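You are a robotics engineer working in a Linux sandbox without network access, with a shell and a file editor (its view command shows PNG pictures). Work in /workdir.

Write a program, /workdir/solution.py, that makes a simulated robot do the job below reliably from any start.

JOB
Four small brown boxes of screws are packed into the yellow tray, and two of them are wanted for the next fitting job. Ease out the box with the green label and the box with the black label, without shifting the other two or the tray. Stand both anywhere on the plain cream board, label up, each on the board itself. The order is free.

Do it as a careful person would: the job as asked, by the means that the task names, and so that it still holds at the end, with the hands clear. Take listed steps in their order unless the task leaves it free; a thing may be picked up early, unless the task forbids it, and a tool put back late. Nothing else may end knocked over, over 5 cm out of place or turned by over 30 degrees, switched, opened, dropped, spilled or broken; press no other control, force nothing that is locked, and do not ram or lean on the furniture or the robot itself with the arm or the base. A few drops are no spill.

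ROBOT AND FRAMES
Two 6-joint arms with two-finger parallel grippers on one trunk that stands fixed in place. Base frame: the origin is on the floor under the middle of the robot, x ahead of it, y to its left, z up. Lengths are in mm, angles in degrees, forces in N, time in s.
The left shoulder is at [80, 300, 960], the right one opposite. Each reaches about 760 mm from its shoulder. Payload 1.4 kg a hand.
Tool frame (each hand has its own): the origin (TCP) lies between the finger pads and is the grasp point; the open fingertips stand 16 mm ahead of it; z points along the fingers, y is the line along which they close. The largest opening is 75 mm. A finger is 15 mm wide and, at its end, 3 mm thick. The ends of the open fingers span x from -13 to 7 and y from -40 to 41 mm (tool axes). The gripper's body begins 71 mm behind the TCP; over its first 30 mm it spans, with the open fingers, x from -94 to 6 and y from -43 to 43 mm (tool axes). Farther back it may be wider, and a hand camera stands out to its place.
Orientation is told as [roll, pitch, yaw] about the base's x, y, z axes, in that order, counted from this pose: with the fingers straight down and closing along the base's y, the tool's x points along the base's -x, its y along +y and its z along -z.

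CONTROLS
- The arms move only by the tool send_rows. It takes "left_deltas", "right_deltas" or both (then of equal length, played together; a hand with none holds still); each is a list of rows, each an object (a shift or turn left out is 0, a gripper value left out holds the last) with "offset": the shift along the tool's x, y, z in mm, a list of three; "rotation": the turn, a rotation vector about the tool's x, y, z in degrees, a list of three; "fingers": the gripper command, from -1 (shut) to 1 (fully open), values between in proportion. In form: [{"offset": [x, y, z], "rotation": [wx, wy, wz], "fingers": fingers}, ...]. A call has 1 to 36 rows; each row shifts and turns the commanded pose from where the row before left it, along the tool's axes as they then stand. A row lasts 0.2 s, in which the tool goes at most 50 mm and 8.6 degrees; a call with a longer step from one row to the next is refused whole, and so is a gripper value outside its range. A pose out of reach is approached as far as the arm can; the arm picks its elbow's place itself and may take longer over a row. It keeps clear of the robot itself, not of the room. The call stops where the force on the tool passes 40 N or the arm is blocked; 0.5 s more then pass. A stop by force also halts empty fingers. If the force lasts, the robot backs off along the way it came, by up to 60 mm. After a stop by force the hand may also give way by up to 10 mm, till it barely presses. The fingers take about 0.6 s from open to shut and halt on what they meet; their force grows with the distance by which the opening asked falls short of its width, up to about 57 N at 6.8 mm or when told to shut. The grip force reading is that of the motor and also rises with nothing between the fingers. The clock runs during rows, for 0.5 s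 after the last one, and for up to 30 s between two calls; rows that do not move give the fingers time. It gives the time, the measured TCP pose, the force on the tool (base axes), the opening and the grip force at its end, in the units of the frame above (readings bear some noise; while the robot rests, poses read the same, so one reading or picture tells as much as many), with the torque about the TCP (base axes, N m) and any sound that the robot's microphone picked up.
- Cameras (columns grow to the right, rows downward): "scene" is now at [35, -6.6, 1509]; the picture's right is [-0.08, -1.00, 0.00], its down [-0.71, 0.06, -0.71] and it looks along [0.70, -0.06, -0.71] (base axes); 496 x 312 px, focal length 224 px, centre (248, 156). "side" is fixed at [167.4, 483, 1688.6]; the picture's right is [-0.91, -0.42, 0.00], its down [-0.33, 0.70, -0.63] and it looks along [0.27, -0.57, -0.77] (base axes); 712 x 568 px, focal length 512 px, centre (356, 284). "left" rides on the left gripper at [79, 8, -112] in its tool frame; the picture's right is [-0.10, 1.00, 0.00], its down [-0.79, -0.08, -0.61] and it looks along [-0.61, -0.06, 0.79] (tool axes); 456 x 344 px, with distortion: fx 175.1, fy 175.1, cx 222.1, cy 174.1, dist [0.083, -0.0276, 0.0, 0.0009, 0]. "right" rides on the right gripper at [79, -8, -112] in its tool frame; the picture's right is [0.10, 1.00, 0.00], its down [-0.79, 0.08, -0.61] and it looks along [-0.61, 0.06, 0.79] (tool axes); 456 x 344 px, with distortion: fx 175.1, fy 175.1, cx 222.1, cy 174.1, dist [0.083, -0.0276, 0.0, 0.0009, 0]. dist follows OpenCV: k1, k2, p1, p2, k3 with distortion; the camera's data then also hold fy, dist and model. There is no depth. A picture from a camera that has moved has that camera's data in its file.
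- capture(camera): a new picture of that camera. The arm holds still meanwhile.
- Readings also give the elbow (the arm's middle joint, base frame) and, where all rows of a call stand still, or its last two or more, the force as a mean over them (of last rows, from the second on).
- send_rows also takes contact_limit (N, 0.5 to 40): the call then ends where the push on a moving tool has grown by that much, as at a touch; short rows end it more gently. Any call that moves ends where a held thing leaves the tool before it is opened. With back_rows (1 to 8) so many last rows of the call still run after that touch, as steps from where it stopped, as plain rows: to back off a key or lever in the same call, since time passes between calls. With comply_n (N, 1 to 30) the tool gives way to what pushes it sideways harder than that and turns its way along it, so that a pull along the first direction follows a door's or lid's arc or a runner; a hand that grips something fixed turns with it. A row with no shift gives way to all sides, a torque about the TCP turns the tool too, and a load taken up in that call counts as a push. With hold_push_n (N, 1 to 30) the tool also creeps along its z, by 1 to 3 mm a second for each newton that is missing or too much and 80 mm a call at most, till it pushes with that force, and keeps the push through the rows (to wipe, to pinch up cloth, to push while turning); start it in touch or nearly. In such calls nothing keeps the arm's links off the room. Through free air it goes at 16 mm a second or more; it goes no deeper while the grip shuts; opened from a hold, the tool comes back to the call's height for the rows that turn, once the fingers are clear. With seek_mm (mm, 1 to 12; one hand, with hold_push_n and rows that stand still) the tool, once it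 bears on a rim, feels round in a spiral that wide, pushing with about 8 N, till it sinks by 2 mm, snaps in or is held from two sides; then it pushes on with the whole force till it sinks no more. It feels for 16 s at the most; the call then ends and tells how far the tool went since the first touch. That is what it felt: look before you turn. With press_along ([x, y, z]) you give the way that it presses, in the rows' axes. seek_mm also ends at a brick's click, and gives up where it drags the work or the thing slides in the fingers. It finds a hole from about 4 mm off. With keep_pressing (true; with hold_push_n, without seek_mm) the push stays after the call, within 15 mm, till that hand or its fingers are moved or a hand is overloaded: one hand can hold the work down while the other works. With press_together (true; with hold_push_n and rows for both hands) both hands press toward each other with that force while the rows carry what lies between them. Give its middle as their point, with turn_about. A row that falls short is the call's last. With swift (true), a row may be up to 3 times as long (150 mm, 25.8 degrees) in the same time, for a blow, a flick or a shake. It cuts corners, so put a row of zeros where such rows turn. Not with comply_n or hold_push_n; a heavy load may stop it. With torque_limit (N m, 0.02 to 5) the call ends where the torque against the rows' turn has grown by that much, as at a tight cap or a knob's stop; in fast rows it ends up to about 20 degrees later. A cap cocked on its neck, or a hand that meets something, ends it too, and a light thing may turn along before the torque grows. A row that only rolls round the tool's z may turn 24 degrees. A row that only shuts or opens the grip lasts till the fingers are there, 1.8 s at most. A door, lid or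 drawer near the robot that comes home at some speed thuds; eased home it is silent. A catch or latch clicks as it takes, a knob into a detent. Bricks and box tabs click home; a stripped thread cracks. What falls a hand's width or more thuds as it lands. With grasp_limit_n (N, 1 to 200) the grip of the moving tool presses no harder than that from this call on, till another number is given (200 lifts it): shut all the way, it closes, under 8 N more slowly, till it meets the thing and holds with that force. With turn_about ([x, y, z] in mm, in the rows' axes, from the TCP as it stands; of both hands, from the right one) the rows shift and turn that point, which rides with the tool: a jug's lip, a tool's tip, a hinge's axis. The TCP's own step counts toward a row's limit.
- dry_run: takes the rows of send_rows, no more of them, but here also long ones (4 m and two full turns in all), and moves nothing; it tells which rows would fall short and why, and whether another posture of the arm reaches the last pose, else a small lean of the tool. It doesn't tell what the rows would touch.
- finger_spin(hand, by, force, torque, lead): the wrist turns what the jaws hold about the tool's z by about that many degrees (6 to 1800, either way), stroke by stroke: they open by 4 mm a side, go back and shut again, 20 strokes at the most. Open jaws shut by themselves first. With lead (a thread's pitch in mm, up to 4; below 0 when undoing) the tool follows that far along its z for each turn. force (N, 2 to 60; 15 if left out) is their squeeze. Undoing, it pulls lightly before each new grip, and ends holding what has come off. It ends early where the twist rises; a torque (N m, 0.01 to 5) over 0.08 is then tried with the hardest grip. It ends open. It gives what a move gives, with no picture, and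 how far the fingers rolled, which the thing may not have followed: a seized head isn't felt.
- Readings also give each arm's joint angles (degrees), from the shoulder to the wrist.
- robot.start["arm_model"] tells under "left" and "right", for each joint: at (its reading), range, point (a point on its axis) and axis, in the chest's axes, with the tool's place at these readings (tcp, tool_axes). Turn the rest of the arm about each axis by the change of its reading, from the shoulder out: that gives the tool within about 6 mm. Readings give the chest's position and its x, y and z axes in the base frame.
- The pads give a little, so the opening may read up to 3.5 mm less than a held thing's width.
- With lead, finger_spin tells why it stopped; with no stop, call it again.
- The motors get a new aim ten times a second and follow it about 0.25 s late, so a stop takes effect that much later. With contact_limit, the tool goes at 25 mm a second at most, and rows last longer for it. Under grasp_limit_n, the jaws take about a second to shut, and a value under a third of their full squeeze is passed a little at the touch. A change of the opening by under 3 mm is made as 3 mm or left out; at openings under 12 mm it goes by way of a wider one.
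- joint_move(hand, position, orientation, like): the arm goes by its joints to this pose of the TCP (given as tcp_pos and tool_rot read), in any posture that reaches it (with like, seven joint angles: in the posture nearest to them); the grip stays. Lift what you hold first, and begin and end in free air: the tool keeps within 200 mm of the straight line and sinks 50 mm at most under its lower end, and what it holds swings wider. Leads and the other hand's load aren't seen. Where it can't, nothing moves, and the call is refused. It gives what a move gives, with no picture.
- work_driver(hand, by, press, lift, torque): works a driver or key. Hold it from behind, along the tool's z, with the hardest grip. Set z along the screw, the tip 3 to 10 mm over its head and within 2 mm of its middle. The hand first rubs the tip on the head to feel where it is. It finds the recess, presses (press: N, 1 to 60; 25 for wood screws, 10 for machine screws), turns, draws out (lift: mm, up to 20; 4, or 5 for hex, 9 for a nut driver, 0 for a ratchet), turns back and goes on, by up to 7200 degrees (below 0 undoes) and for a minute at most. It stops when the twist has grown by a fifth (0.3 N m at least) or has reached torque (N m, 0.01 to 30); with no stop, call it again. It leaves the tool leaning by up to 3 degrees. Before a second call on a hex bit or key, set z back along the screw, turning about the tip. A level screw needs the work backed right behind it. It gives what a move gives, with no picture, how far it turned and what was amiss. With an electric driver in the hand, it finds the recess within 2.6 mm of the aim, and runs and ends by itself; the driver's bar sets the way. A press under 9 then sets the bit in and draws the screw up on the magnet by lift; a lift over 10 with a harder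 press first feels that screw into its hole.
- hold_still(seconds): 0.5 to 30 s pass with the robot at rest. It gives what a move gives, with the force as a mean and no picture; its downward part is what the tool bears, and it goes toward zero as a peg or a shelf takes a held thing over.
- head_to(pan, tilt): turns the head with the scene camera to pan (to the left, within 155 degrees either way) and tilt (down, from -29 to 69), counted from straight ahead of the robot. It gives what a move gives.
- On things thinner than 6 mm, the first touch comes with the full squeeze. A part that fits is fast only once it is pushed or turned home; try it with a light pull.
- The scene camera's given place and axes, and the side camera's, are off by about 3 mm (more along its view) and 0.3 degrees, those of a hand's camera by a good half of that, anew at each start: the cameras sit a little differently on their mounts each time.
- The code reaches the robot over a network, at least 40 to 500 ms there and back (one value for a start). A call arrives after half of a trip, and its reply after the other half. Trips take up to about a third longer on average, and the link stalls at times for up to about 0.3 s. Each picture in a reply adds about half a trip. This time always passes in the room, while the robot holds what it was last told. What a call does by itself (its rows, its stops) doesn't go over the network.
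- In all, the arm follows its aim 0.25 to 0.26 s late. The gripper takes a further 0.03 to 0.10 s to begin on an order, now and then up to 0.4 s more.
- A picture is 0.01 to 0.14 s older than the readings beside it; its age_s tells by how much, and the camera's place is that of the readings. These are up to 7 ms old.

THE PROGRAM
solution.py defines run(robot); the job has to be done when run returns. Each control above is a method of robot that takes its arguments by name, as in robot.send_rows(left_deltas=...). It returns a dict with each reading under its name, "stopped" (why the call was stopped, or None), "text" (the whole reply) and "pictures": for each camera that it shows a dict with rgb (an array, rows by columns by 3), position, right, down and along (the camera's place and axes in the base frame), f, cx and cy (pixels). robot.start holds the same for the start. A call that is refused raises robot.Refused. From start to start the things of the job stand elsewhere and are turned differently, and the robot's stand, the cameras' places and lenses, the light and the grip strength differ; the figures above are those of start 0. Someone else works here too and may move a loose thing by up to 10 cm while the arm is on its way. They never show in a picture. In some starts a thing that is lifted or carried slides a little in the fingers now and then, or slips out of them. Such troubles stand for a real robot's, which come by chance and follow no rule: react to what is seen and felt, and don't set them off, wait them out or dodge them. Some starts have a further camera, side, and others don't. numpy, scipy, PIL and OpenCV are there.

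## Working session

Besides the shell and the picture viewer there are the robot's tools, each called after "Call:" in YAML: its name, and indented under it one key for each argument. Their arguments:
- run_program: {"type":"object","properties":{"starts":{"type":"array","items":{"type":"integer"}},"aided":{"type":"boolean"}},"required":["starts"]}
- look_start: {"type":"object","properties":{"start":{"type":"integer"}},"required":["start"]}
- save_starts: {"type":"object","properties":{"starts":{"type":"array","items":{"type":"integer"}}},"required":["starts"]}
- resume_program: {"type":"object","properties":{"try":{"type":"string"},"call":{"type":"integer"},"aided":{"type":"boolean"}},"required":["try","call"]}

Start 0 reads:
clock: 0.0
left_tcp_pos: [302.3, 300.5, 890.2]
left_tool_rot: [-0.3, 0.8, 0.0]
left_contact_force: [-1.0, 0.0, -0.2]
left_wrist_torque: [-0.03, -0.02, -0.01]
left_finger_gap: 75.0
left_finger_force: 0.0
left_joint angles: [-0.3, 7.6, 0.0, 117.5, 55.7, 89.7, -0.3]
left_elbow: [114.9, 300.0, 1222.1]
right_tcp_pos: [307.0, -302.7, 884.7]
right_tool_rot: [-0.4, -0.4, 0.0]
right_contact_force: [0.0, -0.7, -0.5]
right_wrist_torque: [-0.01, 0.0, 0.01]
right_finger_gap: 75.0
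right_finger_force: 0.0
right_joint angles: [-0.3, 7.9, 0.0, 118.3, 53.4, 90.4, -0.3]
right_elbow: [115.7, -300.1, 1221.2]
chest position: [-0.1, 0.1, 960.0]
chest axes: [[1.0, 0.0, 0.0], [0.0, 1.0, 0.0], [0.0, 0.0, 1.0]]
head pan, tilt: [-4.7, 45.0]
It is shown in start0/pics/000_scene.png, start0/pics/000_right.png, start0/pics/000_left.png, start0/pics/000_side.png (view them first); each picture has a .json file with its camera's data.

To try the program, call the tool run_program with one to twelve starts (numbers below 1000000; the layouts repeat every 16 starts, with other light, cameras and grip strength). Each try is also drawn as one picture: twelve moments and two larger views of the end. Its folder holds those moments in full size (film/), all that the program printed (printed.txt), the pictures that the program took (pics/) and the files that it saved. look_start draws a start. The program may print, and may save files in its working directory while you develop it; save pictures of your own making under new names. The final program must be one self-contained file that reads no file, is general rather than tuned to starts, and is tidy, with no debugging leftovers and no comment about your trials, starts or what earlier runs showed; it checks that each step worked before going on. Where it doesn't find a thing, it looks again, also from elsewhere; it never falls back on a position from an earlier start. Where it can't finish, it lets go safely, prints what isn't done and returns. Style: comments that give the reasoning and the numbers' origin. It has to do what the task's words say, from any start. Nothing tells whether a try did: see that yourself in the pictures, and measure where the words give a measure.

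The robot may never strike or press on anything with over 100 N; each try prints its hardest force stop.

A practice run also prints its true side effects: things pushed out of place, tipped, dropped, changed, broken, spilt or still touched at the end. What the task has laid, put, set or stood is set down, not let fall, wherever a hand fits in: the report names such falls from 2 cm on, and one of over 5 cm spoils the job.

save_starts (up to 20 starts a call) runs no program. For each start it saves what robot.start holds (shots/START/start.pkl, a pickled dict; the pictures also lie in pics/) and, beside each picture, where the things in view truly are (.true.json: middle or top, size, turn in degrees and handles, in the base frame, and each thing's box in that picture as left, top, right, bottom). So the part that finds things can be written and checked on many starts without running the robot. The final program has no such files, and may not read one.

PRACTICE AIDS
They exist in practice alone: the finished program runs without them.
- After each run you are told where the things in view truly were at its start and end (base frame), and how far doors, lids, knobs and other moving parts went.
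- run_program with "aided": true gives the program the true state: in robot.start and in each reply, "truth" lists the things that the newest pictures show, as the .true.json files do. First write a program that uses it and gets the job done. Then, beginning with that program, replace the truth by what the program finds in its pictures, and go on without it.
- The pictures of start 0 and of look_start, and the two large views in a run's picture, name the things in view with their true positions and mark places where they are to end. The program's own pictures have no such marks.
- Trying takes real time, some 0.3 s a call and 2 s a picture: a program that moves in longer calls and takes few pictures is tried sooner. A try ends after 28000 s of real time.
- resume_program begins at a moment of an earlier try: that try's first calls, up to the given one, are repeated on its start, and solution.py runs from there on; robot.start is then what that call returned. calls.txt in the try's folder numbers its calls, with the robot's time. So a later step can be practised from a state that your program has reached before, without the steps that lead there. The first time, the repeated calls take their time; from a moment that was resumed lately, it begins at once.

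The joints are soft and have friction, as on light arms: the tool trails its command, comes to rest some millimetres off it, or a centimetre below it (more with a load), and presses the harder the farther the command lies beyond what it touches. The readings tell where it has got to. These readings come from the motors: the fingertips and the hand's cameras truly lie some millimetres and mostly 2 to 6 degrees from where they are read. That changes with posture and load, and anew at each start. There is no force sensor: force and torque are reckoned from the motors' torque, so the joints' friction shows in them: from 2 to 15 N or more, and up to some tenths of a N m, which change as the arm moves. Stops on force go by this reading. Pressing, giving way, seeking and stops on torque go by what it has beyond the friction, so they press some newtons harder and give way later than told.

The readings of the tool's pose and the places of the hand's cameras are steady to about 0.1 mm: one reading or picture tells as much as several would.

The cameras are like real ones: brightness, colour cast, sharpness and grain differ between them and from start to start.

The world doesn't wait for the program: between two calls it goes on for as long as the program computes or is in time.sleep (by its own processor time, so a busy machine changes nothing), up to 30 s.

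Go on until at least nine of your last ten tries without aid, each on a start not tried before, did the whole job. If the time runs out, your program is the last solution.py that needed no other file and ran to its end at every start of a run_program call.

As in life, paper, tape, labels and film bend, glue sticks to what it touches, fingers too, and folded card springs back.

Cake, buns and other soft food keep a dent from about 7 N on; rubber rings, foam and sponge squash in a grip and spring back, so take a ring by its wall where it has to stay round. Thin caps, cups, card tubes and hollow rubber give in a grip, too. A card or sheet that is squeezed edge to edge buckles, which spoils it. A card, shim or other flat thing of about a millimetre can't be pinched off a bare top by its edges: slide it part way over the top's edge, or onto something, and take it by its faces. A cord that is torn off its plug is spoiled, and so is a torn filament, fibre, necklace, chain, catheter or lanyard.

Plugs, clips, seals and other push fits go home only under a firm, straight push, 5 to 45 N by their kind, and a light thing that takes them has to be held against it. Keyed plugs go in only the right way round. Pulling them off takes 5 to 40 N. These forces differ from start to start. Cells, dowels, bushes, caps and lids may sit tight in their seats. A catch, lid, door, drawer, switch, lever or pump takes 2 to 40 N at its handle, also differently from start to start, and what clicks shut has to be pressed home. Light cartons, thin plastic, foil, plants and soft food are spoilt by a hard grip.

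```bash
cd /workdir; ls -laR . | head -50; cat start0/pics/*.json; nproc; python3 -V
```

```text
.:
total 16
drwxr-xr-x  4 agent agent 4096 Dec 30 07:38 .
drwxr-xr-x 22 root  root  4096 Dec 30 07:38 ..
drwxr-xr-x  2 agent agent 4096 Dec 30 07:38 pics
drwxr-xr-x  3 agent agent 4096 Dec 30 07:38 start0

./pics:
total 8
drwxr-xr-x 2 agent agent 4096 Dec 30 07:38 .
drwxr-xr-x 4 agent agent 4096 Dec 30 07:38 ..

./start0:
total 12
drwxr-xr-x 3 agent agent 4096 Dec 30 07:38 .
drwxr-xr-x 4 agent agent 4096 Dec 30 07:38 ..
drwxr-xr-x 2 agent agent 4096 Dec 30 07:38 pics

./start0/pics:
total 1360
drwxr-xr-x 2 agent agent   4096 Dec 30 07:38 .
drwxr-xr-x 3 agent agent   4096 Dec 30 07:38 ..
-rw-r--r-- 1 agent agent    270 Jan  1  1970 000_left.json
-rw-r--r-- 1 agent agent 214256 Jan  1  1970 000_left.png
-rw-r--r-- 1 agent agent    271 Jan  1  1970 000_right.json
-rw-r--r-- 1 agent agent 228548 Jan  1  1970 000_right.png
-rw-r--r-- 1 agent agent    195 Jan  1  1970 000_scene.json
-rw-r--r-- 1 agent agent 279269 Jan  1  1970 000_scene.png
-rw-r--r-- 1 agent agent    197 Jan  1  1970 000_side.json
-rw-r--r-- 1 agent agent 637554 Jan  1  1970 000_side.png
{"position": [225.2, 309.3, 1003.2], "right": [0.098, 0.9952, -0.0069], "down": [0.7949, -0.0742, 0.6022], "along": [0.5988, -0.0645, -0.7983], "f": 175.1, "cx": 222.1, "cy": 174.1, "fy": 175.1, "dist": [0.083, -0.0276, 0.0, 0.0009, 0], "model": "radial", "age_s": 0.04}{"position": [227.4, -309.2, 996.2], "right": [-0.0967, 0.9953, -0.0078], "down": [0.7831, 0.0809, 0.6166], "along": [0.6143, 0.0536, -0.7872], "f": 175.1, "cx": 222.1, "cy": 174.1, "fy": 175.1, "dist": [0.083, -0.0276, 0.0, 0.0009, 0], "model": "radial", "age_s": 0.044}{"position": [35.0, -6.6, 1509.0], "right": [-0.0812, -0.9967, 0.0], "down": [-0.7051, 0.0575, -0.7068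], "along": [0.7045, -0.0574, -0.7074], "f": 223.6, "cx": 248.0, "cy": 156.0, "age_s": 0.048}{"position": [167.4, 483.0, 1688.6], "right": [-0.9068, -0.4216, 0.0], "down": [-0.3261, 0.7014, -0.6339], "along": [0.2672, -0.5748, -0.7735], "f": 512.3, "cx": 356.0, "cy": 284.0, "age_s": 0.115}2
Python 3.13.15
```

View /workdir/start0/pics/000_scene.png

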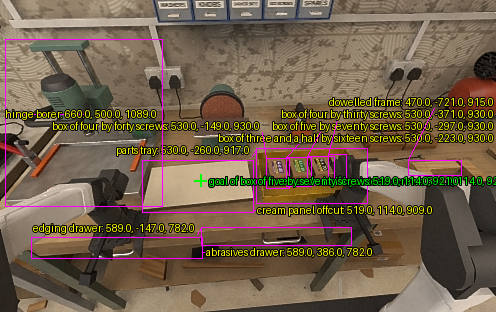

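View /workdir/start0/pics/000_side.png

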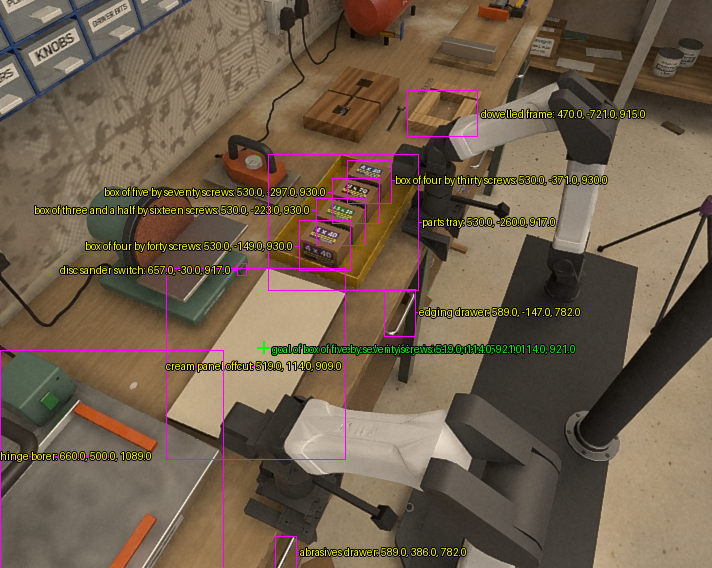

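View /workdir/start0/pics/000_left.png

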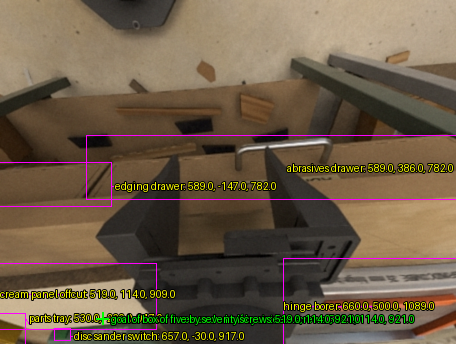

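View /workdir/start0/pics/000_right.png

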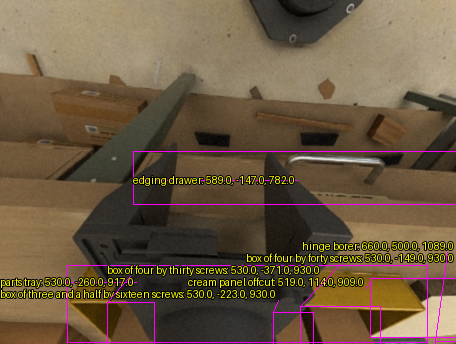

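Call:
save_starts:
  starts: [0,1,2,3,4,5,6,7,8,9,10,11,12,13,14,15]

```text
shots/0: start.pkl, pics/000_scene.true.json, pics/000_right.true.json, pics/000_left.true.json, pics/000_side.true.json
shots/1: start.pkl, pics/000_scene.true.json, pics/000_right.true.json, pics/000_left.true.json, pics/000_side.true.json
shots/2: start.pkl, pics/000_scene.true.json, pics/000_right.true.json, pics/000_left.true.json, pics/000_side.true.json
shots/3: start.pkl, pics/000_scene.true.json, pics/000_right.true.json, pics/000_left.true.json, pics/000_side.true.json
shots/4: start.pkl, pics/000_scene.true.json, pics/000_right.true.json, pics/000_left.true.json, pics/000_side.true.json
shots/5: start.pkl, pics/000_scene.true.json, pics/000_right.true.json, pics/000_left.true.json, pics/000_side.true.json
shots/6: start.pkl, pics/000_scene.true.json, pics/000_right.true.json, pics/000_left.true.json, pics/000_side.true.json
shots/7: start.pkl, pics/000_scene.true.json, pics/000_right.true.json, pics/000_left.true.json, pics/000_side.true.json
shots/8: start.pkl, pics/000_scene.true.json, pics/000_right.true.json, pics/000_left.true.json, pics/000_side.true.json
shots/9: start.pkl, pics/000_scene.true.json, pics/000_right.true.json, pics/000_left.true.json, pics/000_side.true.json
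shots/10: start.pkl, pics/000_scene.true.json, pics/000_right.true.json, pics/000_left.true.json, pics/000_side.true.json
shots/11: start.pkl, pics/000_scene.true.json, pics/000_right.true.json, pics/000_left.true.json, pics/000_side.true.json
shots/12: start.pkl, pics/000_scene.true.json, pics/000_right.true.json, pics/000_left.true.json, pics/000_side.true.json
shots/13: start.pkl, pics/000_scene.true.json, pics/000_right.true.json, pics/000_left.true.json, pics/000_side.true.json
shots/14: start.pkl, pics/000_scene.true.json, pics/000_right.true.json, pics/000_left.true.json, pics/000_side.true.json
shots/15: start.pkl, pics/000_scene.true.json, pics/000_right.true.json, pics/000_left.true.json, pics/000_side.true.json
```

```bash
cd /workdir; ls shots/0 shots/0/pics; cat shots/0/pics/000_scene.true.json; echo; python3 -c "
import pickle
d=pickle.load(open('shots/0/start.pkl','rb'))
for k,v in d.items():
    if k=='pictures':
        for c,p in v.items(): print(c,{kk:(vv if kk!='rgb' else vv.shape) for kk,vv in p.items()})
    else: print(k,repr(v))
"
```

```text
shots/0:
pics
start.pkl

shots/0/pics:
000_left.json
000_left.png
000_left.true.json
000_right.json
000_right.png
000_right.true.json
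000_scene.json
000_scene.png
000_scene.true.json
000_side.json
000_side.png
000_side.true.json
{"time_s": 0.0, "things": [{"name": "box of three and a half by sixteen screws", "centre": [530.0, -223.0, 930.0], "size": [85.0, 60.0, 55.0], "yaw": 180.0, "tilt": 0, "foot_top_z": [903.0, 958.0], "box": [286, 157, 311, 186]}, {"name": "cream panel offcut", "centre": [519.0, 114.0, 909.0], "size": [170.0, 340.0, 18.0], "yaw": -177.0, "tilt": 0, "foot_top_z": [900.0, 918.0], "box": [142, 160, 253, 212]}, {"name": "box of five by seventy screws", "centre": [530.0, -297.0, 930.0], "size": [85.0, 60.0, 55.0], "yaw": 180.0, "tilt": 0, "foot_top_z": [903.0, 958.0], "box": [307, 156, 334, 185]}, {"name": "parts tray", "centre": [530.0, -260.0, 917.0], "size": [340.0, 200.0, 35.0], "yaw": 90.0, "tilt": 0, "foot_top_z": [900.0, 935.0], "box": [256, 148, 367, 203]}, {"name": "box of four by thirty screws", "centre": [530.0, -371.0, 930.0], "size": [85.0, 60.0, 55.0], "yaw": 180.0, "tilt": 0, "foot_top_z": [903.0, 958.0], "box": [328, 154, 346, 184]}, {"name": "box of four by forty screws", "centre": [530.0, -149.0, 930.0], "size": [85.0, 60.0, 55.0], "yaw": -180.0, "tilt": 0, "foot_top_z": [903.0, 958.0], "box": [266, 158, 289, 188]}, {"name": "abrasives drawer", "centre": [589.0, 386.0, 782.0], "handles": [[345.0, 386.0, 800.0]], "moves": "slides", "axis": [-1.0, 0.0, 0.0], "now": 0.0, "shut_open": [0.0, 336.0], "box": [31, 237, 202, 258]}, {"name": "edging drawer", "centre": [589.0, -147.0, 782.0], "handles": [[345.0, -147.0, 800.0]], "moves": "slides", "axis": [-1.0, 0.0, 0.0], "now": 0.0, "shut_open": [0.0, 336.0], "box": [201, 227, 351, 245]}, {"name": "hinge borer", "centre": [660.0, 500.0, 1089.0], "size": [400.0, 360.0, 378.0], "yaw": -90.0, "tilt": 0, "foot_top_z": [900.0, 1278.0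], "box": [5, 39, 162, 206]}, {"name": "dowelled frame", "centre": [470.0, -721.0, 915.0], "size": [162.0, 140.0, 30.0], "yaw": -90.0, "tilt": 0, "foot_top_z": [900.0, 930.0], "box": [408, 160, 461, 175]}, {"name": "disc sander switch", "centre": [657.0, -30.0, 917.0], "handles": [[654.0, -30.0, 918.0]], "moves": "turns", "axis": [0.0, -1.0, 0.0], "pivot": [658.0, -30.0, 917.0], "now": -8.0, "shut_open": [-8.0, 8.0]}]}
stopped None
text 'clock: 0.0\nleft_tcp_pos: [302.3, 300.5, 890.2]\nleft_tool_rot: [-0.3, 0.8, 0.0]\nleft_contact_force: [-1.0, 0.0, -0.2]\nleft_wrist_torque: [-0.03, -0.02, -0.01]\nleft_finger_gap: 75.0\nleft_finger_force: 0.0\nleft_joint angles: [-0.3, 7.6, 0.0, 117.5, 55.7, 89.7, -0.3]\nleft_elbow: [114.9, 300.0, 1222.1]\nright_tcp_pos: [307.0, -302.7, 884.7]\nright_tool_rot: [-0.4, -0.4, 0.0]\nright_contact_force: [0.0, -0.7, -0.5]\nright_wrist_torque: [-0.01, 0.0, 0.01]\nright_finger_gap: 75.0\nright_finger_force: 0.0\nright_joint angles: [-0.3, 7.9, 0.0, 118.3, 53.4, 90.4, -0.3]\nright_elbow: [115.7, -300.1, 1221.2]\nchest position: [-0.1, 0.1, 960.0]\nchest axes: [[1.0, 0.0, 0.0], [0.0, 1.0, 0.0], [0.0, 0.0, 1.0]]\nhead pan, tilt: [-4.7, 45.0]'
clock 0.0
left_tcp_pos [302.3, 300.5, 890.2]
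left_tool_rot [-0.3, 0.8, 0.0]
left_contact_force [-1.0, 0.0, -0.2]
left_wrist_torque [-0.03, -0.02, -0.01]
left_finger_gap 75.0
left_finger_force 0.0
left_joint angles [-0.3, 7.6, 0.0, 117.5, 55.7, 89.7, -0.3]
left_elbow [114.9, 300.0, 1222.1]
right_tcp_pos [307.0, -302.7, 884.7]
right_tool_rot [-0.4, -0.4, 0.0]
right_contact_force [0.0, -0.7, -0.5]
right_wrist_torque [-0.01, 0.0, 0.01]
right_finger_gap 75.0
right_finger_force 0.0
right_joint angles [-0.3, 7.9, 0.0, 118.3, 53.4, 90.4, -0.3]
right_elbow [115.7, -300.1, 1221.2]
chest position [-0.1, 0.1, 960.0]
chest axes [[1.0, 0.0, 0.0], [0.0, 1.0, 0.0], [0.0, 0.0, 1.0]]
head pan, tilt [-4.7, 45.0]
scene {'position': array([  35. ,   -6.6, 1509. ]), 'right': array([-0.0812, -0.9967,  0.    ]), 'down': array([-0.7051,  0.0575, -0.7068]), 'along': array([ 0.7045, -0.0574, -0.7074]), 'f': 223.6, 'cx': 248.0, 'cy': 156.0, 'age_s': 0.048, 'rgb': (312, 496, 3)}
right {'position': array([ 227.4, -309.2,  996.2]), 'right': array([-0.0967,  0.9953, -0.0078]), 'down': array([0.7831, 0.0809, 0.6166]), 'along': array([ 0.6143,  0.0536, -0.7872]), 'f': 175.1, 'cx': 222.1, 'cy': 174.1, 'fy': 175.1, 'dist': array([ 0.083 , -0.0276,  0.    ,  0.0009,  0.    ]), 'model': 'radial', 'age_s': 0.044, 'rgb': (344, 456, 3)}
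left {'position': array([ 225.2,  309.3, 1003.2]), 'right': array([ 0.098 ,  0.9952, -0.0069]), 'down': array([ 0.7949, -0.0742,  0.6022]), 'along': array([ 0.5988, -0.0645, -0.7983]), 'f': 175.1, 'cx': 222.1, 'cy': 174.1, 'fy': 175.1, 'dist': array([ 0.083 , -0.0276,  0.    ,  0.0009,  0.    ]), 'model': 'radial', 'age_s': 0.04, 'rgb': (344, 456, 3)}
side {'position': array([ 167.4,  483. , 1688.6]), 'right': array([-0.9068, -0.4216,  0.    ]), 'down': array([-0.3261,  0.7014, -0.6339]), 'along': array([ 0.2672, -0.5748, -0.7735]), 'f': 512.3, 'cx': 356.0, 'cy': 284.0, 'age_s': 0.115, 'rgb': (568, 712, 3)}
arm_model {'left': {'at': [-0.28, 7.56, 0.0, 117.54, 55.66, 89.68, -0.3], 'range': [[-148.0, 173.0], [-88.0, 118.0], [0.0, 0.0], [2.0, 175.0], [-88.0, 88.0], [2.0, 178.0], [-118.0, 118.0]], 'point': [[60.0, 300.0, -40.9], [80.0, 300.1, 0.0], [80.0, 300.1, 0.0], [114.7, 300.2, 261.7], [349.7, 301.4, 169.9], [388.2, 301.6, 95.4], [348.2, 301.2, 60.6]], 'axis': [[0.0, 0.0, -1.0], [-0.0048, 1.0, 0.0], [0.0, 0.0, 0.0], [-0.0048, 1.0, 0.0], [-0.0048, 1.0, 0.0], [0.9999, 0.0048, -0.0132], [0.0132, 0.0057, 0.9999]], 'slides': [False, False, False, False, False, False, False], 'tcp': [302.5, 300.5, -69.8], 'tool_axes': [[-0.9999, 0.0004, 0.0132], [0.0004, 1.0, -0.0057], [-0.0132, -0.0057, -0.9999]]}, 'right': {'at': [-0.29, 7.91, 0.0, 118.28, 53.44, 90.4, -0.25], 'range': [[-148.0, 173.0], [-88.0, 118.0], [0.0, 0.0], [2.0, 175.0], [-88.0, 88.0], [2.0, 178.0], [-118.0, 118.0]], 'point': [[60.0, -300.0, -40.9], [80.0, -300.1, 0.0], [80.0, -300.1, 0.0], [116.3, -300.3, 261.5], [349.5, -301.5, 165.2], [389.5, -301.7, 91.5], [350.2, -301.7, 55.9]], 'axis': [[0.0, 0.0, 1.0], [0.0051, 1.0, 0.0], [0.0, 0.0, 0.0], [0.0051, 1.0, 0.0], [0.0051, 1.0, 0.0], [-1.0, 0.0051, -0.0063], [0.0063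, -0.007, -1.0]], 'slides': [False, False, False, False, False, False, False], 'tcp': [307.0, -302.6, -75.3], 'tool_axes': [[-1.0, 0.0007, -0.0063], [0.0008, 1.0, -0.007], [0.0063, -0.007, -1.0]]}}
```

```bash
cd /workdir; python3 -c "
import pickle,json,glob
for s in range(16):
    d=pickle.load(open(f'shots/{s}/start.pkl','rb'))
    th={}
    for f in glob.glob(f'shots/{s}/pics/*.true.json'):
        for t in json.load(open(f))['things']: th[t['name']]=t
    print('=====',s,list(d['pictures']),d['left_tcp_pos'],d['right_tcp_pos'],d['head pan, tilt'],d['chest position'],d['pictures']['scene']['position'],d['pictures']['scene']['f'],d['pictures']['scene']['rgb'].shape, d['pictures']['left']['f'],d['pictures']['left']['rgb'].shape)
    for n,t in sorted(th.items()):
        if 'size' in t: print('  ',n,t['centre'],t['size'],t['yaw'],t['foot_top_z'])
"
python3 - <<'E'
from PIL import Image
import numpy as np
ims=[Image.open(f'/workdir/shots/{s}/pics/000_scene.png').convert('RGB') for s in range(16)]
print([i.size for i in ims])
for k in range(2):
    W=Image.new('RGB',(992*2//1,624*2))
    for j in range(4):
        W.paste(ims[k*4+j].resize((992,624),Image.LANCZOS),((j%2)*992,(j//2)*624))
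    W.save(f'/workdir/pics/m{k}.png')
E
```

```text
===== 0 ['scene', 'right', 'left', 'side'] [302.3, 300.5, 890.2] [307.0, -302.7, 884.7] [-4.7, 45.0] [-0.1, 0.1, 960.0] [  35.    -6.6 1509. ] 223.6 (312, 496, 3) 175.1 (344, 456, 3)
   box of five by seventy screws [530.0, -297.0, 930.0] [85.0, 60.0, 55.0] 180.0 [903.0, 958.0]
   box of four by forty screws [530.0, -149.0, 930.0] [85.0, 60.0, 55.0] -180.0 [903.0, 958.0]
   box of four by thirty screws [530.0, -371.0, 930.0] [85.0, 60.0, 55.0] 180.0 [903.0, 958.0]
   box of three and a half by sixteen screws [530.0, -223.0, 930.0] [85.0, 60.0, 55.0] 180.0 [903.0, 958.0]
   cream panel offcut [519.0, 114.0, 909.0] [170.0, 340.0, 18.0] -177.0 [900.0, 918.0]
   dowelled frame [470.0, -721.0, 915.0] [162.0, 140.0, 30.0] -90.0 [900.0, 930.0]
   hinge borer [660.0, 500.0, 1089.0] [400.0, 360.0, 378.0] -90.0 [900.0, 1278.0]
   parts tray [530.0, -260.0, 917.0] [340.0, 200.0, 35.0] 90.0 [900.0, 935.0]
===== 1 ['scene', 'right', 'left', 'side'] [305.9, 301.8, 1033.1] [236.8, -462.6, 1034.7] [0.6, 62.1] [-0.1, 0.2, 959.9] [1.8200e+01 7.0000e-01 1.4872e+03] 191.4 (312, 496, 3) 175.1 (344, 456, 3)
   box of five by seventy screws [480.0, -297.0, 930.0] [85.0, 60.0, 55.0] 180.0 [903.0, 958.0]
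   box of four by forty screws [480.0, -149.0, 930.0] [85.0, 60.0, 55.0] -180.0 [903.0, 958.0]
   box of four by thirty screws [480.0, -371.0, 930.0] [85.0, 60.0, 55.0] 180.0 [903.0, 958.0]
   box of three and a half by sixteen screws [480.0, -223.0, 930.0] [85.0, 60.0, 55.0] 180.0 [903.0, 958.0]
   cream panel offcut [425.0, 113.0, 909.0] [170.0, 340.0, 18.0] 177.0 [900.0, 918.0]
   dowelled frame [420.0, -721.0, 915.0] [162.0, 140.0, 30.0] -90.0 [900.0, 930.0]
   hinge borer [610.0, 500.0, 1089.0] [400.0, 360.0, 378.0] -90.0 [900.0, 1278.0]
   open-ended spanner [535.0, -671.0, 902.0] [123.0, 22.0, 4.0] -86.0 [900.0, 904.0]
   parts tray [480.0, -260.0, 917.0] [340.0, 200.0, 35.0] 90.0 [900.0, 935.0]
===== 2 ['scene', 'right', 'left', 'side'] [305.8, 298.0, 1033.5] [237.0, -464.7, 1034.7] [-5.4, 47.6] [-0.1, -0.2, 959.9] [  32.8   -7.4 1505.3] 190.1 (312, 496, 3) 175.1 (344, 456, 3)
   box of five by seventy screws [480.0, -247.0, 930.0] [85.0, 60.0, 55.0] 180.0 [903.0, 958.0]
   box of four by forty screws [480.0, -99.0, 930.0] [85.0, 60.0, 55.0] -180.0 [903.0, 958.0]
   box of four by thirty screws [480.0, -321.0, 930.0] [85.0, 60.0, 55.0] 180.0 [903.0, 958.0]
   box of three and a half by sixteen screws [480.0, -173.0, 930.0] [85.0, 60.0, 55.0] 180.0 [903.0, 958.0]
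   cream panel offcut [419.0, 167.0, 909.0] [170.0, 340.0, 18.0] 0.0 [900.0, 918.0]
   dowelled frame [420.0, -671.0, 915.0] [162.0, 140.0, 30.0] -90.0 [900.0, 930.0]
   hinge borer [610.0, 550.0, 1089.0] [400.0, 360.0, 378.0] -90.0 [900.0, 1278.0]
   open-ended spanner [535.0, -621.0, 902.0] [123.0, 22.0, 4.0] -86.0 [900.0, 904.0]
   parts tray [480.0, -210.0, 917.0] [340.0, 200.0, 35.0] 90.0 [900.0, 935.0]
   worktop joint [660.0, -577.0, 919.0] [194.0, 160.0, 38.0] -90.0 [900.0, 938.0]
===== 3 ['scene', 'right', 'left', 'side'] [305.1, 300.0, 885.7] [306.1, -299.4, 884.5] [10.6, 61.1] [0.0, -0.0, 959.9] [  18.3   12.  1488.3] 189.6 (312, 496, 3) 175.1 (344, 456, 3)
   box of five by seventy screws [580.0, -297.0, 930.0] [85.0, 60.0, 55.0] 180.0 [903.0, 958.0]
   box of four by forty screws [580.0, -149.0, 930.0] [85.0, 60.0, 55.0] -180.0 [903.0, 958.0]
   box of four by thirty screws [580.0, -371.0, 930.0] [85.0, 60.0, 55.0] 180.0 [903.0, 958.0]
   box of three and a half by sixteen screws [580.0, -223.0, 930.0] [85.0, 60.0, 55.0] 180.0 [903.0, 958.0]
   cream panel offcut [593.0, 110.0, 909.0] [170.0, 340.0, 18.0] -180.0 [900.0, 918.0]
   parts tray [580.0, -260.0, 917.0] [340.0, 200.0, 35.0] 90.0 [900.0, 935.0]
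===== 4 ['scene', 'right', 'left', 'side'] [305.6, 299.9, 885.1] [305.7, -299.2, 884.5] [5.4, 52.2] [-0.1, -0.0, 959.9] [  28.6    7.1 1499.3] 254.2 (312, 496, 3) 175.1 (344, 456, 3)
   box of five by seventy screws [530.0, -297.0, 930.0] [85.0, 60.0, 55.0] 180.0 [903.0, 958.0]
   box of four by forty screws [530.0, -149.0, 930.0] [85.0, 60.0, 55.0] -180.0 [903.0, 958.0]
   box of four by thirty screws [530.0, -371.0, 930.0] [85.0, 60.0, 55.0] 180.0 [903.0, 958.0]
   box of three and a half by sixteen screws [530.0, -223.0, 930.0] [85.0, 60.0, 55.0] 180.0 [903.0, 958.0]
   cream panel offcut [531.0, 99.0, 909.0] [170.0, 340.0, 18.0] -179.0 [900.0, 918.0]
   dowelled frame [470.0, -721.0, 915.0] [162.0, 140.0, 30.0] -90.0 [900.0, 930.0]
   hinge borer [660.0, 500.0, 1089.0] [400.0, 360.0, 378.0] -90.0 [900.0, 1278.0]
   parts tray [530.0, -260.0, 917.0] [340.0, 200.0, 35.0] 90.0 [900.0, 935.0]
===== 5 ['scene', 'right', 'left', 'side'] [306.2, 300.4, 884.6] [305.9, -300.1, 884.5] [18.4, 61.4] [0.0, -0.0, 959.9] [  15.7   20.6 1487.9] 243.6 (312, 496, 3) 175.1 (344, 456, 3)
   box of five by seventy screws [530.0, -197.0, 930.0] [85.0, 60.0, 55.0] 180.0 [903.0, 958.0]
   box of four by forty screws [530.0, -49.0, 930.0] [85.0, 60.0, 55.0] -180.0 [903.0, 958.0]
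   box of four by thirty screws [530.0, -271.0, 930.0] [85.0, 60.0, 55.0] 180.0 [903.0, 958.0]
   box of three and a half by sixteen screws [530.0, -123.0, 930.0] [85.0, 60.0, 55.0] 180.0 [903.0, 958.0]
   cream panel offcut [488.0, 210.0, 909.0] [170.0, 340.0, 18.0] -3.0 [900.0, 918.0]
   dowelled frame [470.0, -621.0, 915.0] [162.0, 140.0, 30.0] -90.0 [900.0, 930.0]
   open-ended spanner [585.0, -571.0, 902.0] [123.0, 22.0, 4.0] -86.0 [900.0, 904.0]
   parts tray [530.0, -160.0, 917.0] [340.0, 200.0, 35.0] 90.0 [900.0, 935.0]
===== 6 ['scene', 'right', 'left', 'side'] [305.6, 302.8, 1033.0] [238.6, -465.0, 1034.7] [10.4, 57.6] [-0.2, 0.0, 960.0] [  22.3   12.5 1492.4] 257.4 (312, 496, 3) 175.1 (344, 456, 3)
   box of five by seventy screws [480.0, -247.0, 930.0] [85.0, 60.0, 55.0] 180.0 [903.0, 958.0]
   box of four by forty screws [480.0, -99.0, 930.0] [85.0, 60.0, 55.0] -180.0 [903.0, 958.0]
   box of four by thirty screws [480.0, -321.0, 930.0] [85.0, 60.0, 55.0] 180.0 [903.0, 958.0]
   box of three and a half by sixteen screws [480.0, -173.0, 930.0] [85.0, 60.0, 55.0] 180.0 [903.0, 958.0]
   cream panel offcut [451.0, 157.0, 909.0] [170.0, 340.0, 18.0] -180.0 [900.0, 918.0]
   dowelled frame [420.0, -671.0, 915.0] [162.0, 140.0, 30.0] -90.0 [900.0, 930.0]
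   hinge borer [610.0, 550.0, 1089.0] [400.0, 360.0, 378.0] -90.0 [900.0, 1278.0]
   open-ended spanner [535.0, -621.0, 902.0] [123.0, 22.0, 4.0] -86.0 [900.0, 904.0]
   parts tray [480.0, -210.0, 917.0] [340.0, 200.0, 35.0] 90.0 [900.0, 935.0]
   worktop joint [660.0, -577.0, 919.0] [194.0, 160.0, 38.0] -90.0 [900.0, 938.0]
===== 7 ['scene', 'right', 'left', 'side'] [302.7, 301.4, 891.7] [306.1, -302.6, 884.5] [-2.2, 46.9] [-0.1, 0.1, 960.0] [  33.7   -3.  1506.3] 204.2 (312, 496, 3) 175.1 (344, 456, 3)
   box of five by seventy screws [530.0, -247.0, 930.0] [85.0, 60.0, 55.0] 180.0 [903.0, 958.0]
   box of four by forty screws [530.0, -99.0, 930.0] [85.0, 60.0, 55.0] -180.0 [903.0, 958.0]
   box of four by thirty screws [530.0, -321.0, 930.0] [85.0, 60.0, 55.0] 180.0 [903.0, 958.0]
   box of three and a half by sixteen screws [530.0, -173.0, 930.0] [85.0, 60.0, 55.0] 180.0 [903.0, 958.0]
   cream panel offcut [530.0, 158.0, 909.0] [170.0, 340.0, 18.0] -175.0 [900.0, 918.0]
   dowelled frame [470.0, -671.0, 915.0] [162.0, 140.0, 30.0] -90.0 [900.0, 930.0]
   hinge borer [660.0, 550.0, 1089.0] [400.0, 360.0, 378.0] -90.0 [900.0, 1278.0]
   open-ended spanner [585.0, -621.0, 902.0] [123.0, 22.0, 4.0] -86.0 [900.0, 904.0]
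   parts tray [530.0, -210.0, 917.0] [340.0, 200.0, 35.0] 90.0 [900.0, 935.0]
===== 8 ['scene', 'right', 'left', 'side'] [305.9, 300.0, 884.8] [306.3, -297.6, 884.5] [4.4, 53.6] [0.2, -0.1, 960.0] [  27.3    5.6 1497.4] 200.5 (312, 496, 3) 175.1 (344, 456, 3)
   box of five by seventy screws [530.0, -297.0, 930.0] [85.0, 60.0, 55.0] 180.0 [903.0, 958.0]
   box of four by forty screws [530.0, -149.0, 930.0] [85.0, 60.0, 55.0] -180.0 [903.0, 958.0]
   box of four by thirty screws [530.0, -371.0, 930.0] [85.0, 60.0, 55.0] 180.0 [903.0, 958.0]
   box of three and a half by sixteen screws [530.0, -223.0, 930.0] [85.0, 60.0, 55.0] 180.0 [903.0, 958.0]
   cream panel offcut [512.0, 106.0, 909.0] [170.0, 340.0, 18.0] -174.0 [900.0, 918.0]
   dowelled frame [470.0, -721.0, 915.0] [162.0, 140.0, 30.0] -90.0 [900.0, 930.0]
   hinge borer [660.0, 500.0, 1089.0] [400.0, 360.0, 378.0] -90.0 [900.0, 1278.0]
   parts tray [530.0, -260.0, 917.0] [340.0, 200.0, 35.0] 90.0 [900.0, 935.0]
===== 9 ['scene', 'right', 'left', 'side'] [303.3, 302.1, 1033.2] [237.0, -464.2, 1034.5] [-1.8, 45.5] [0.0, 0.1, 959.9] [  34.8   -2.5 1508.3] 194.3 (312, 496, 3) 175.1 (344, 456, 3)
   box of five by seventy screws [480.0, -297.0, 930.0] [85.0, 60.0, 55.0] 180.0 [903.0, 958.0]
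   box of four by forty screws [480.0, -149.0, 930.0] [85.0, 60.0, 55.0] -180.0 [903.0, 958.0]
   box of four by thirty screws [480.0, -371.0, 930.0] [85.0, 60.0, 55.0] 180.0 [903.0, 958.0]
   box of three and a half by sixteen screws [480.0, -223.0, 930.0] [85.0, 60.0, 55.0] 180.0 [903.0, 958.0]
   cream panel offcut [410.0, 104.0, 909.0] [170.0, 340.0, 18.0] -173.0 [900.0, 918.0]
   dowelled frame [420.0, -721.0, 915.0] [162.0, 140.0, 30.0] -90.0 [900.0, 930.0]
   hinge borer [610.0, 500.0, 1089.0] [400.0, 360.0, 378.0] -90.0 [900.0, 1278.0]
   open-ended spanner [535.0, -671.0, 902.0] [123.0, 22.0, 4.0] -86.0 [900.0, 904.0]
   parts tray [480.0, -260.0, 917.0] [340.0, 200.0, 35.0] 90.0 [900.0, 935.0]
===== 10 ['scene', 'right', 'left', 'side'] [303.8, 299.7, 886.1] [306.7, -299.9, 884.6] [-1.1, 44.9] [-0.1, 0.1, 960.1] [  35.4   -1.6 1509.2] 194.5 (312, 496, 3) 175.1 (344, 456, 3)
   box of five by seventy screws [530.0, -197.0, 930.0] [85.0, 60.0, 55.0] 180.0 [903.0, 958.0]
   box of four by forty screws [530.0, -49.0, 930.0] [85.0, 60.0, 55.0] -180.0 [903.0, 958.0]
   box of four by thirty screws [530.0, -271.0, 930.0] [85.0, 60.0, 55.0] 180.0 [903.0, 958.0]
   box of three and a half by sixteen screws [530.0, -123.0, 930.0] [85.0, 60.0, 55.0] 180.0 [903.0, 958.0]
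   cream panel offcut [489.0, 197.0, 909.0] [170.0, 340.0, 18.0] 0.0 [900.0, 918.0]
   dowelled frame [470.0, -621.0, 915.0] [162.0, 140.0, 30.0] -90.0 [900.0, 930.0]
   open-ended spanner [585.0, -571.0, 902.0] [123.0, 22.0, 4.0] -86.0 [900.0, 904.0]
   parts tray [530.0, -160.0, 917.0] [340.0, 200.0, 35.0] 90.0 [900.0, 935.0]
===== 11 ['scene', 'right', 'left', 'side'] [306.0, 298.9, 885.1] [306.5, -299.7, 884.2] [-3.1, 56.1] [-0.1, -0.0, 960.1] [  24.9   -3.9 1494.3] 221.2 (312, 496, 3) 175.1 (344, 456, 3)
   box of five by seventy screws [530.0, -297.0, 930.0] [85.0, 60.0, 55.0] 180.0 [903.0, 958.0]
   box of four by forty screws [530.0, -149.0, 930.0] [85.0, 60.0, 55.0] -180.0 [903.0, 958.0]
   box of four by thirty screws [530.0, -371.0, 930.0] [85.0, 60.0, 55.0] 180.0 [903.0, 958.0]
   box of three and a half by sixteen screws [530.0, -223.0, 930.0] [85.0, 60.0, 55.0] 180.0 [903.0, 958.0]
   cream panel offcut [541.0, 100.0, 909.0] [170.0, 340.0, 18.0] -179.0 [900.0, 918.0]
   dowelled frame [470.0, -721.0, 915.0] [162.0, 140.0, 30.0] -90.0 [900.0, 930.0]
   hinge borer [660.0, 500.0, 1089.0] [400.0, 360.0, 378.0] -90.0 [900.0, 1278.0]
   parts tray [530.0, -260.0, 917.0] [340.0, 200.0, 35.0] 90.0 [900.0, 935.0]
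===== 12 ['scene', 'right', 'left', 'side'] [306.5, 302.2, 885.1] [303.8, -299.0, 884.8] [-1.7, 59.3] [0.1, -0.1, 959.8] [  21.4   -2.  1490.4] 214.9 (312, 496, 3) 175.1 (344, 456, 3)
   box of five by seventy screws [530.0, -297.0, 930.0] [85.0, 60.0, 55.0] 180.0 [903.0, 958.0]
   box of four by forty screws [530.0, -149.0, 930.0] [85.0, 60.0, 55.0] -180.0 [903.0, 958.0]
   box of four by thirty screws [530.0, -371.0, 930.0] [85.0, 60.0, 55.0] 180.0 [903.0, 958.0]
   box of three and a half by sixteen screws [530.0, -223.0, 930.0] [85.0, 60.0, 55.0] 180.0 [903.0, 958.0]
   cream panel offcut [444.0, 107.0, 909.0] [170.0, 340.0, 18.0] -4.0 [900.0, 918.0]
   dowelled frame [470.0, -721.0, 915.0] [162.0, 140.0, 30.0] -90.0 [900.0, 930.0]
   hinge borer [660.0, 500.0, 1089.0] [400.0, 360.0, 378.0] -90.0 [900.0, 1278.0]
   parts tray [530.0, -260.0, 917.0] [340.0, 200.0, 35.0] 90.0 [900.0, 935.0]
===== 13 ['scene', 'right', 'left', 'side'] [307.9, 300.1, 885.0] [306.5, -300.3, 884.4] [2.1, 56.7] [-0.0, -0.0, 960.0] [  24.2    2.6 1493.4] 253.4 (312, 496, 3) 175.1 (344, 456, 3)
   box of five by seventy screws [530.0, -297.0, 930.0] [85.0, 60.0, 55.0] 180.0 [903.0, 958.0]
   box of four by forty screws [530.0, -149.0, 930.0] [85.0, 60.0, 55.0] -180.0 [903.0, 958.0]
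   box of four by thirty screws [530.0, -371.0, 930.0] [85.0, 60.0, 55.0] 180.0 [903.0, 958.0]
   box of three and a half by sixteen screws [530.0, -223.0, 930.0] [85.0, 60.0, 55.0] 180.0 [903.0, 958.0]
   cream panel offcut [507.0, 117.0, 909.0] [170.0, 340.0, 18.0] -1.0 [900.0, 918.0]
   dowelled frame [470.0, -721.0, 915.0] [162.0, 140.0, 30.0] -90.0 [900.0, 930.0]
   hinge borer [660.0, 500.0, 1089.0] [400.0, 360.0, 378.0] -90.0 [900.0, 1278.0]
   parts tray [530.0, -260.0, 917.0] [340.0, 200.0, 35.0] 90.0 [900.0, 935.0]
===== 14 ['scene', 'right', 'left', 'side'] [306.0, 300.0, 886.3] [307.2, -301.4, 884.7] [15.3, 59.2] [-0.0, -0.1, 960.0] [  19.1   17.8 1490.4] 205.3 (312, 496, 3) 175.1 (344, 456, 3)
   box of five by seventy screws [530.0, -197.0, 930.0] [85.0, 60.0, 55.0] 180.0 [903.0, 958.0]
   box of four by forty screws [530.0, -49.0, 930.0] [85.0, 60.0, 55.0] -180.0 [903.0, 958.0]
   box of four by thirty screws [530.0, -271.0, 930.0] [85.0, 60.0, 55.0] 180.0 [903.0, 958.0]
   box of three and a half by sixteen screws [530.0, -123.0, 930.0] [85.0, 60.0, 55.0] 180.0 [903.0, 958.0]
   cream panel offcut [487.0, 209.0, 909.0] [170.0, 340.0, 18.0] 178.0 [900.0, 918.0]
   dowelled frame [470.0, -621.0, 915.0] [162.0, 140.0, 30.0] -90.0 [900.0, 930.0]
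   open-ended spanner [585.0, -571.0, 902.0] [123.0, 22.0, 4.0] -86.0 [900.0, 904.0]
   parts tray [530.0, -160.0, 917.0] [340.0, 200.0, 35.0] 90.0 [900.0, 935.0]
   worktop joint [710.0, -527.0, 919.0] [194.0, 160.0, 38.0] -90.0 [900.0, 938.0]
===== 15 ['scene', 'right', 'left', 'side'] [308.3, 300.3, 884.7] [307.2, -299.7, 884.5] [-2.8, 44.9] [-0.1, 0.1, 960.0] [  35.4   -4.  1509.2] 244.3 (312, 496, 3) 175.1 (344, 456, 3)
   box of five by seventy screws [530.0, -297.0, 930.0] [85.0, 60.0, 55.0] 180.0 [903.0, 958.0]
   box of four by forty screws [530.0, -149.0, 930.0] [85.0, 60.0, 55.0] -180.0 [903.0, 958.0]
   box of four by thirty screws [530.0, -371.0, 930.0] [85.0, 60.0, 55.0] 180.0 [903.0, 958.0]
   box of three and a half by sixteen screws [530.0, -223.0, 930.0] [85.0, 60.0, 55.0] 180.0 [903.0, 958.0]
   cream panel offcut [503.0, 99.0, 909.0] [170.0, 340.0, 18.0] 0.0 [900.0, 918.0]
   dowelled frame [470.0, -721.0, 915.0] [162.0, 140.0, 30.0] -90.0 [900.0, 930.0]
   hinge borer [660.0, 500.0, 1089.0] [400.0, 360.0, 378.0] -90.0 [900.0, 1278.0]
   parts tray [530.0, -260.0, 917.0] [340.0, 200.0, 35.0] 90.0 [900.0, 935.0]
[(496, 312), (496, 312), (496, 312), (496, 312), (496, 312), (496, 312), (496, 312), (496, 312), (496, 312), (496, 312), (496, 312), (496, 312), (496, 312), (496, 312), (496, 312), (496, 312)]
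```

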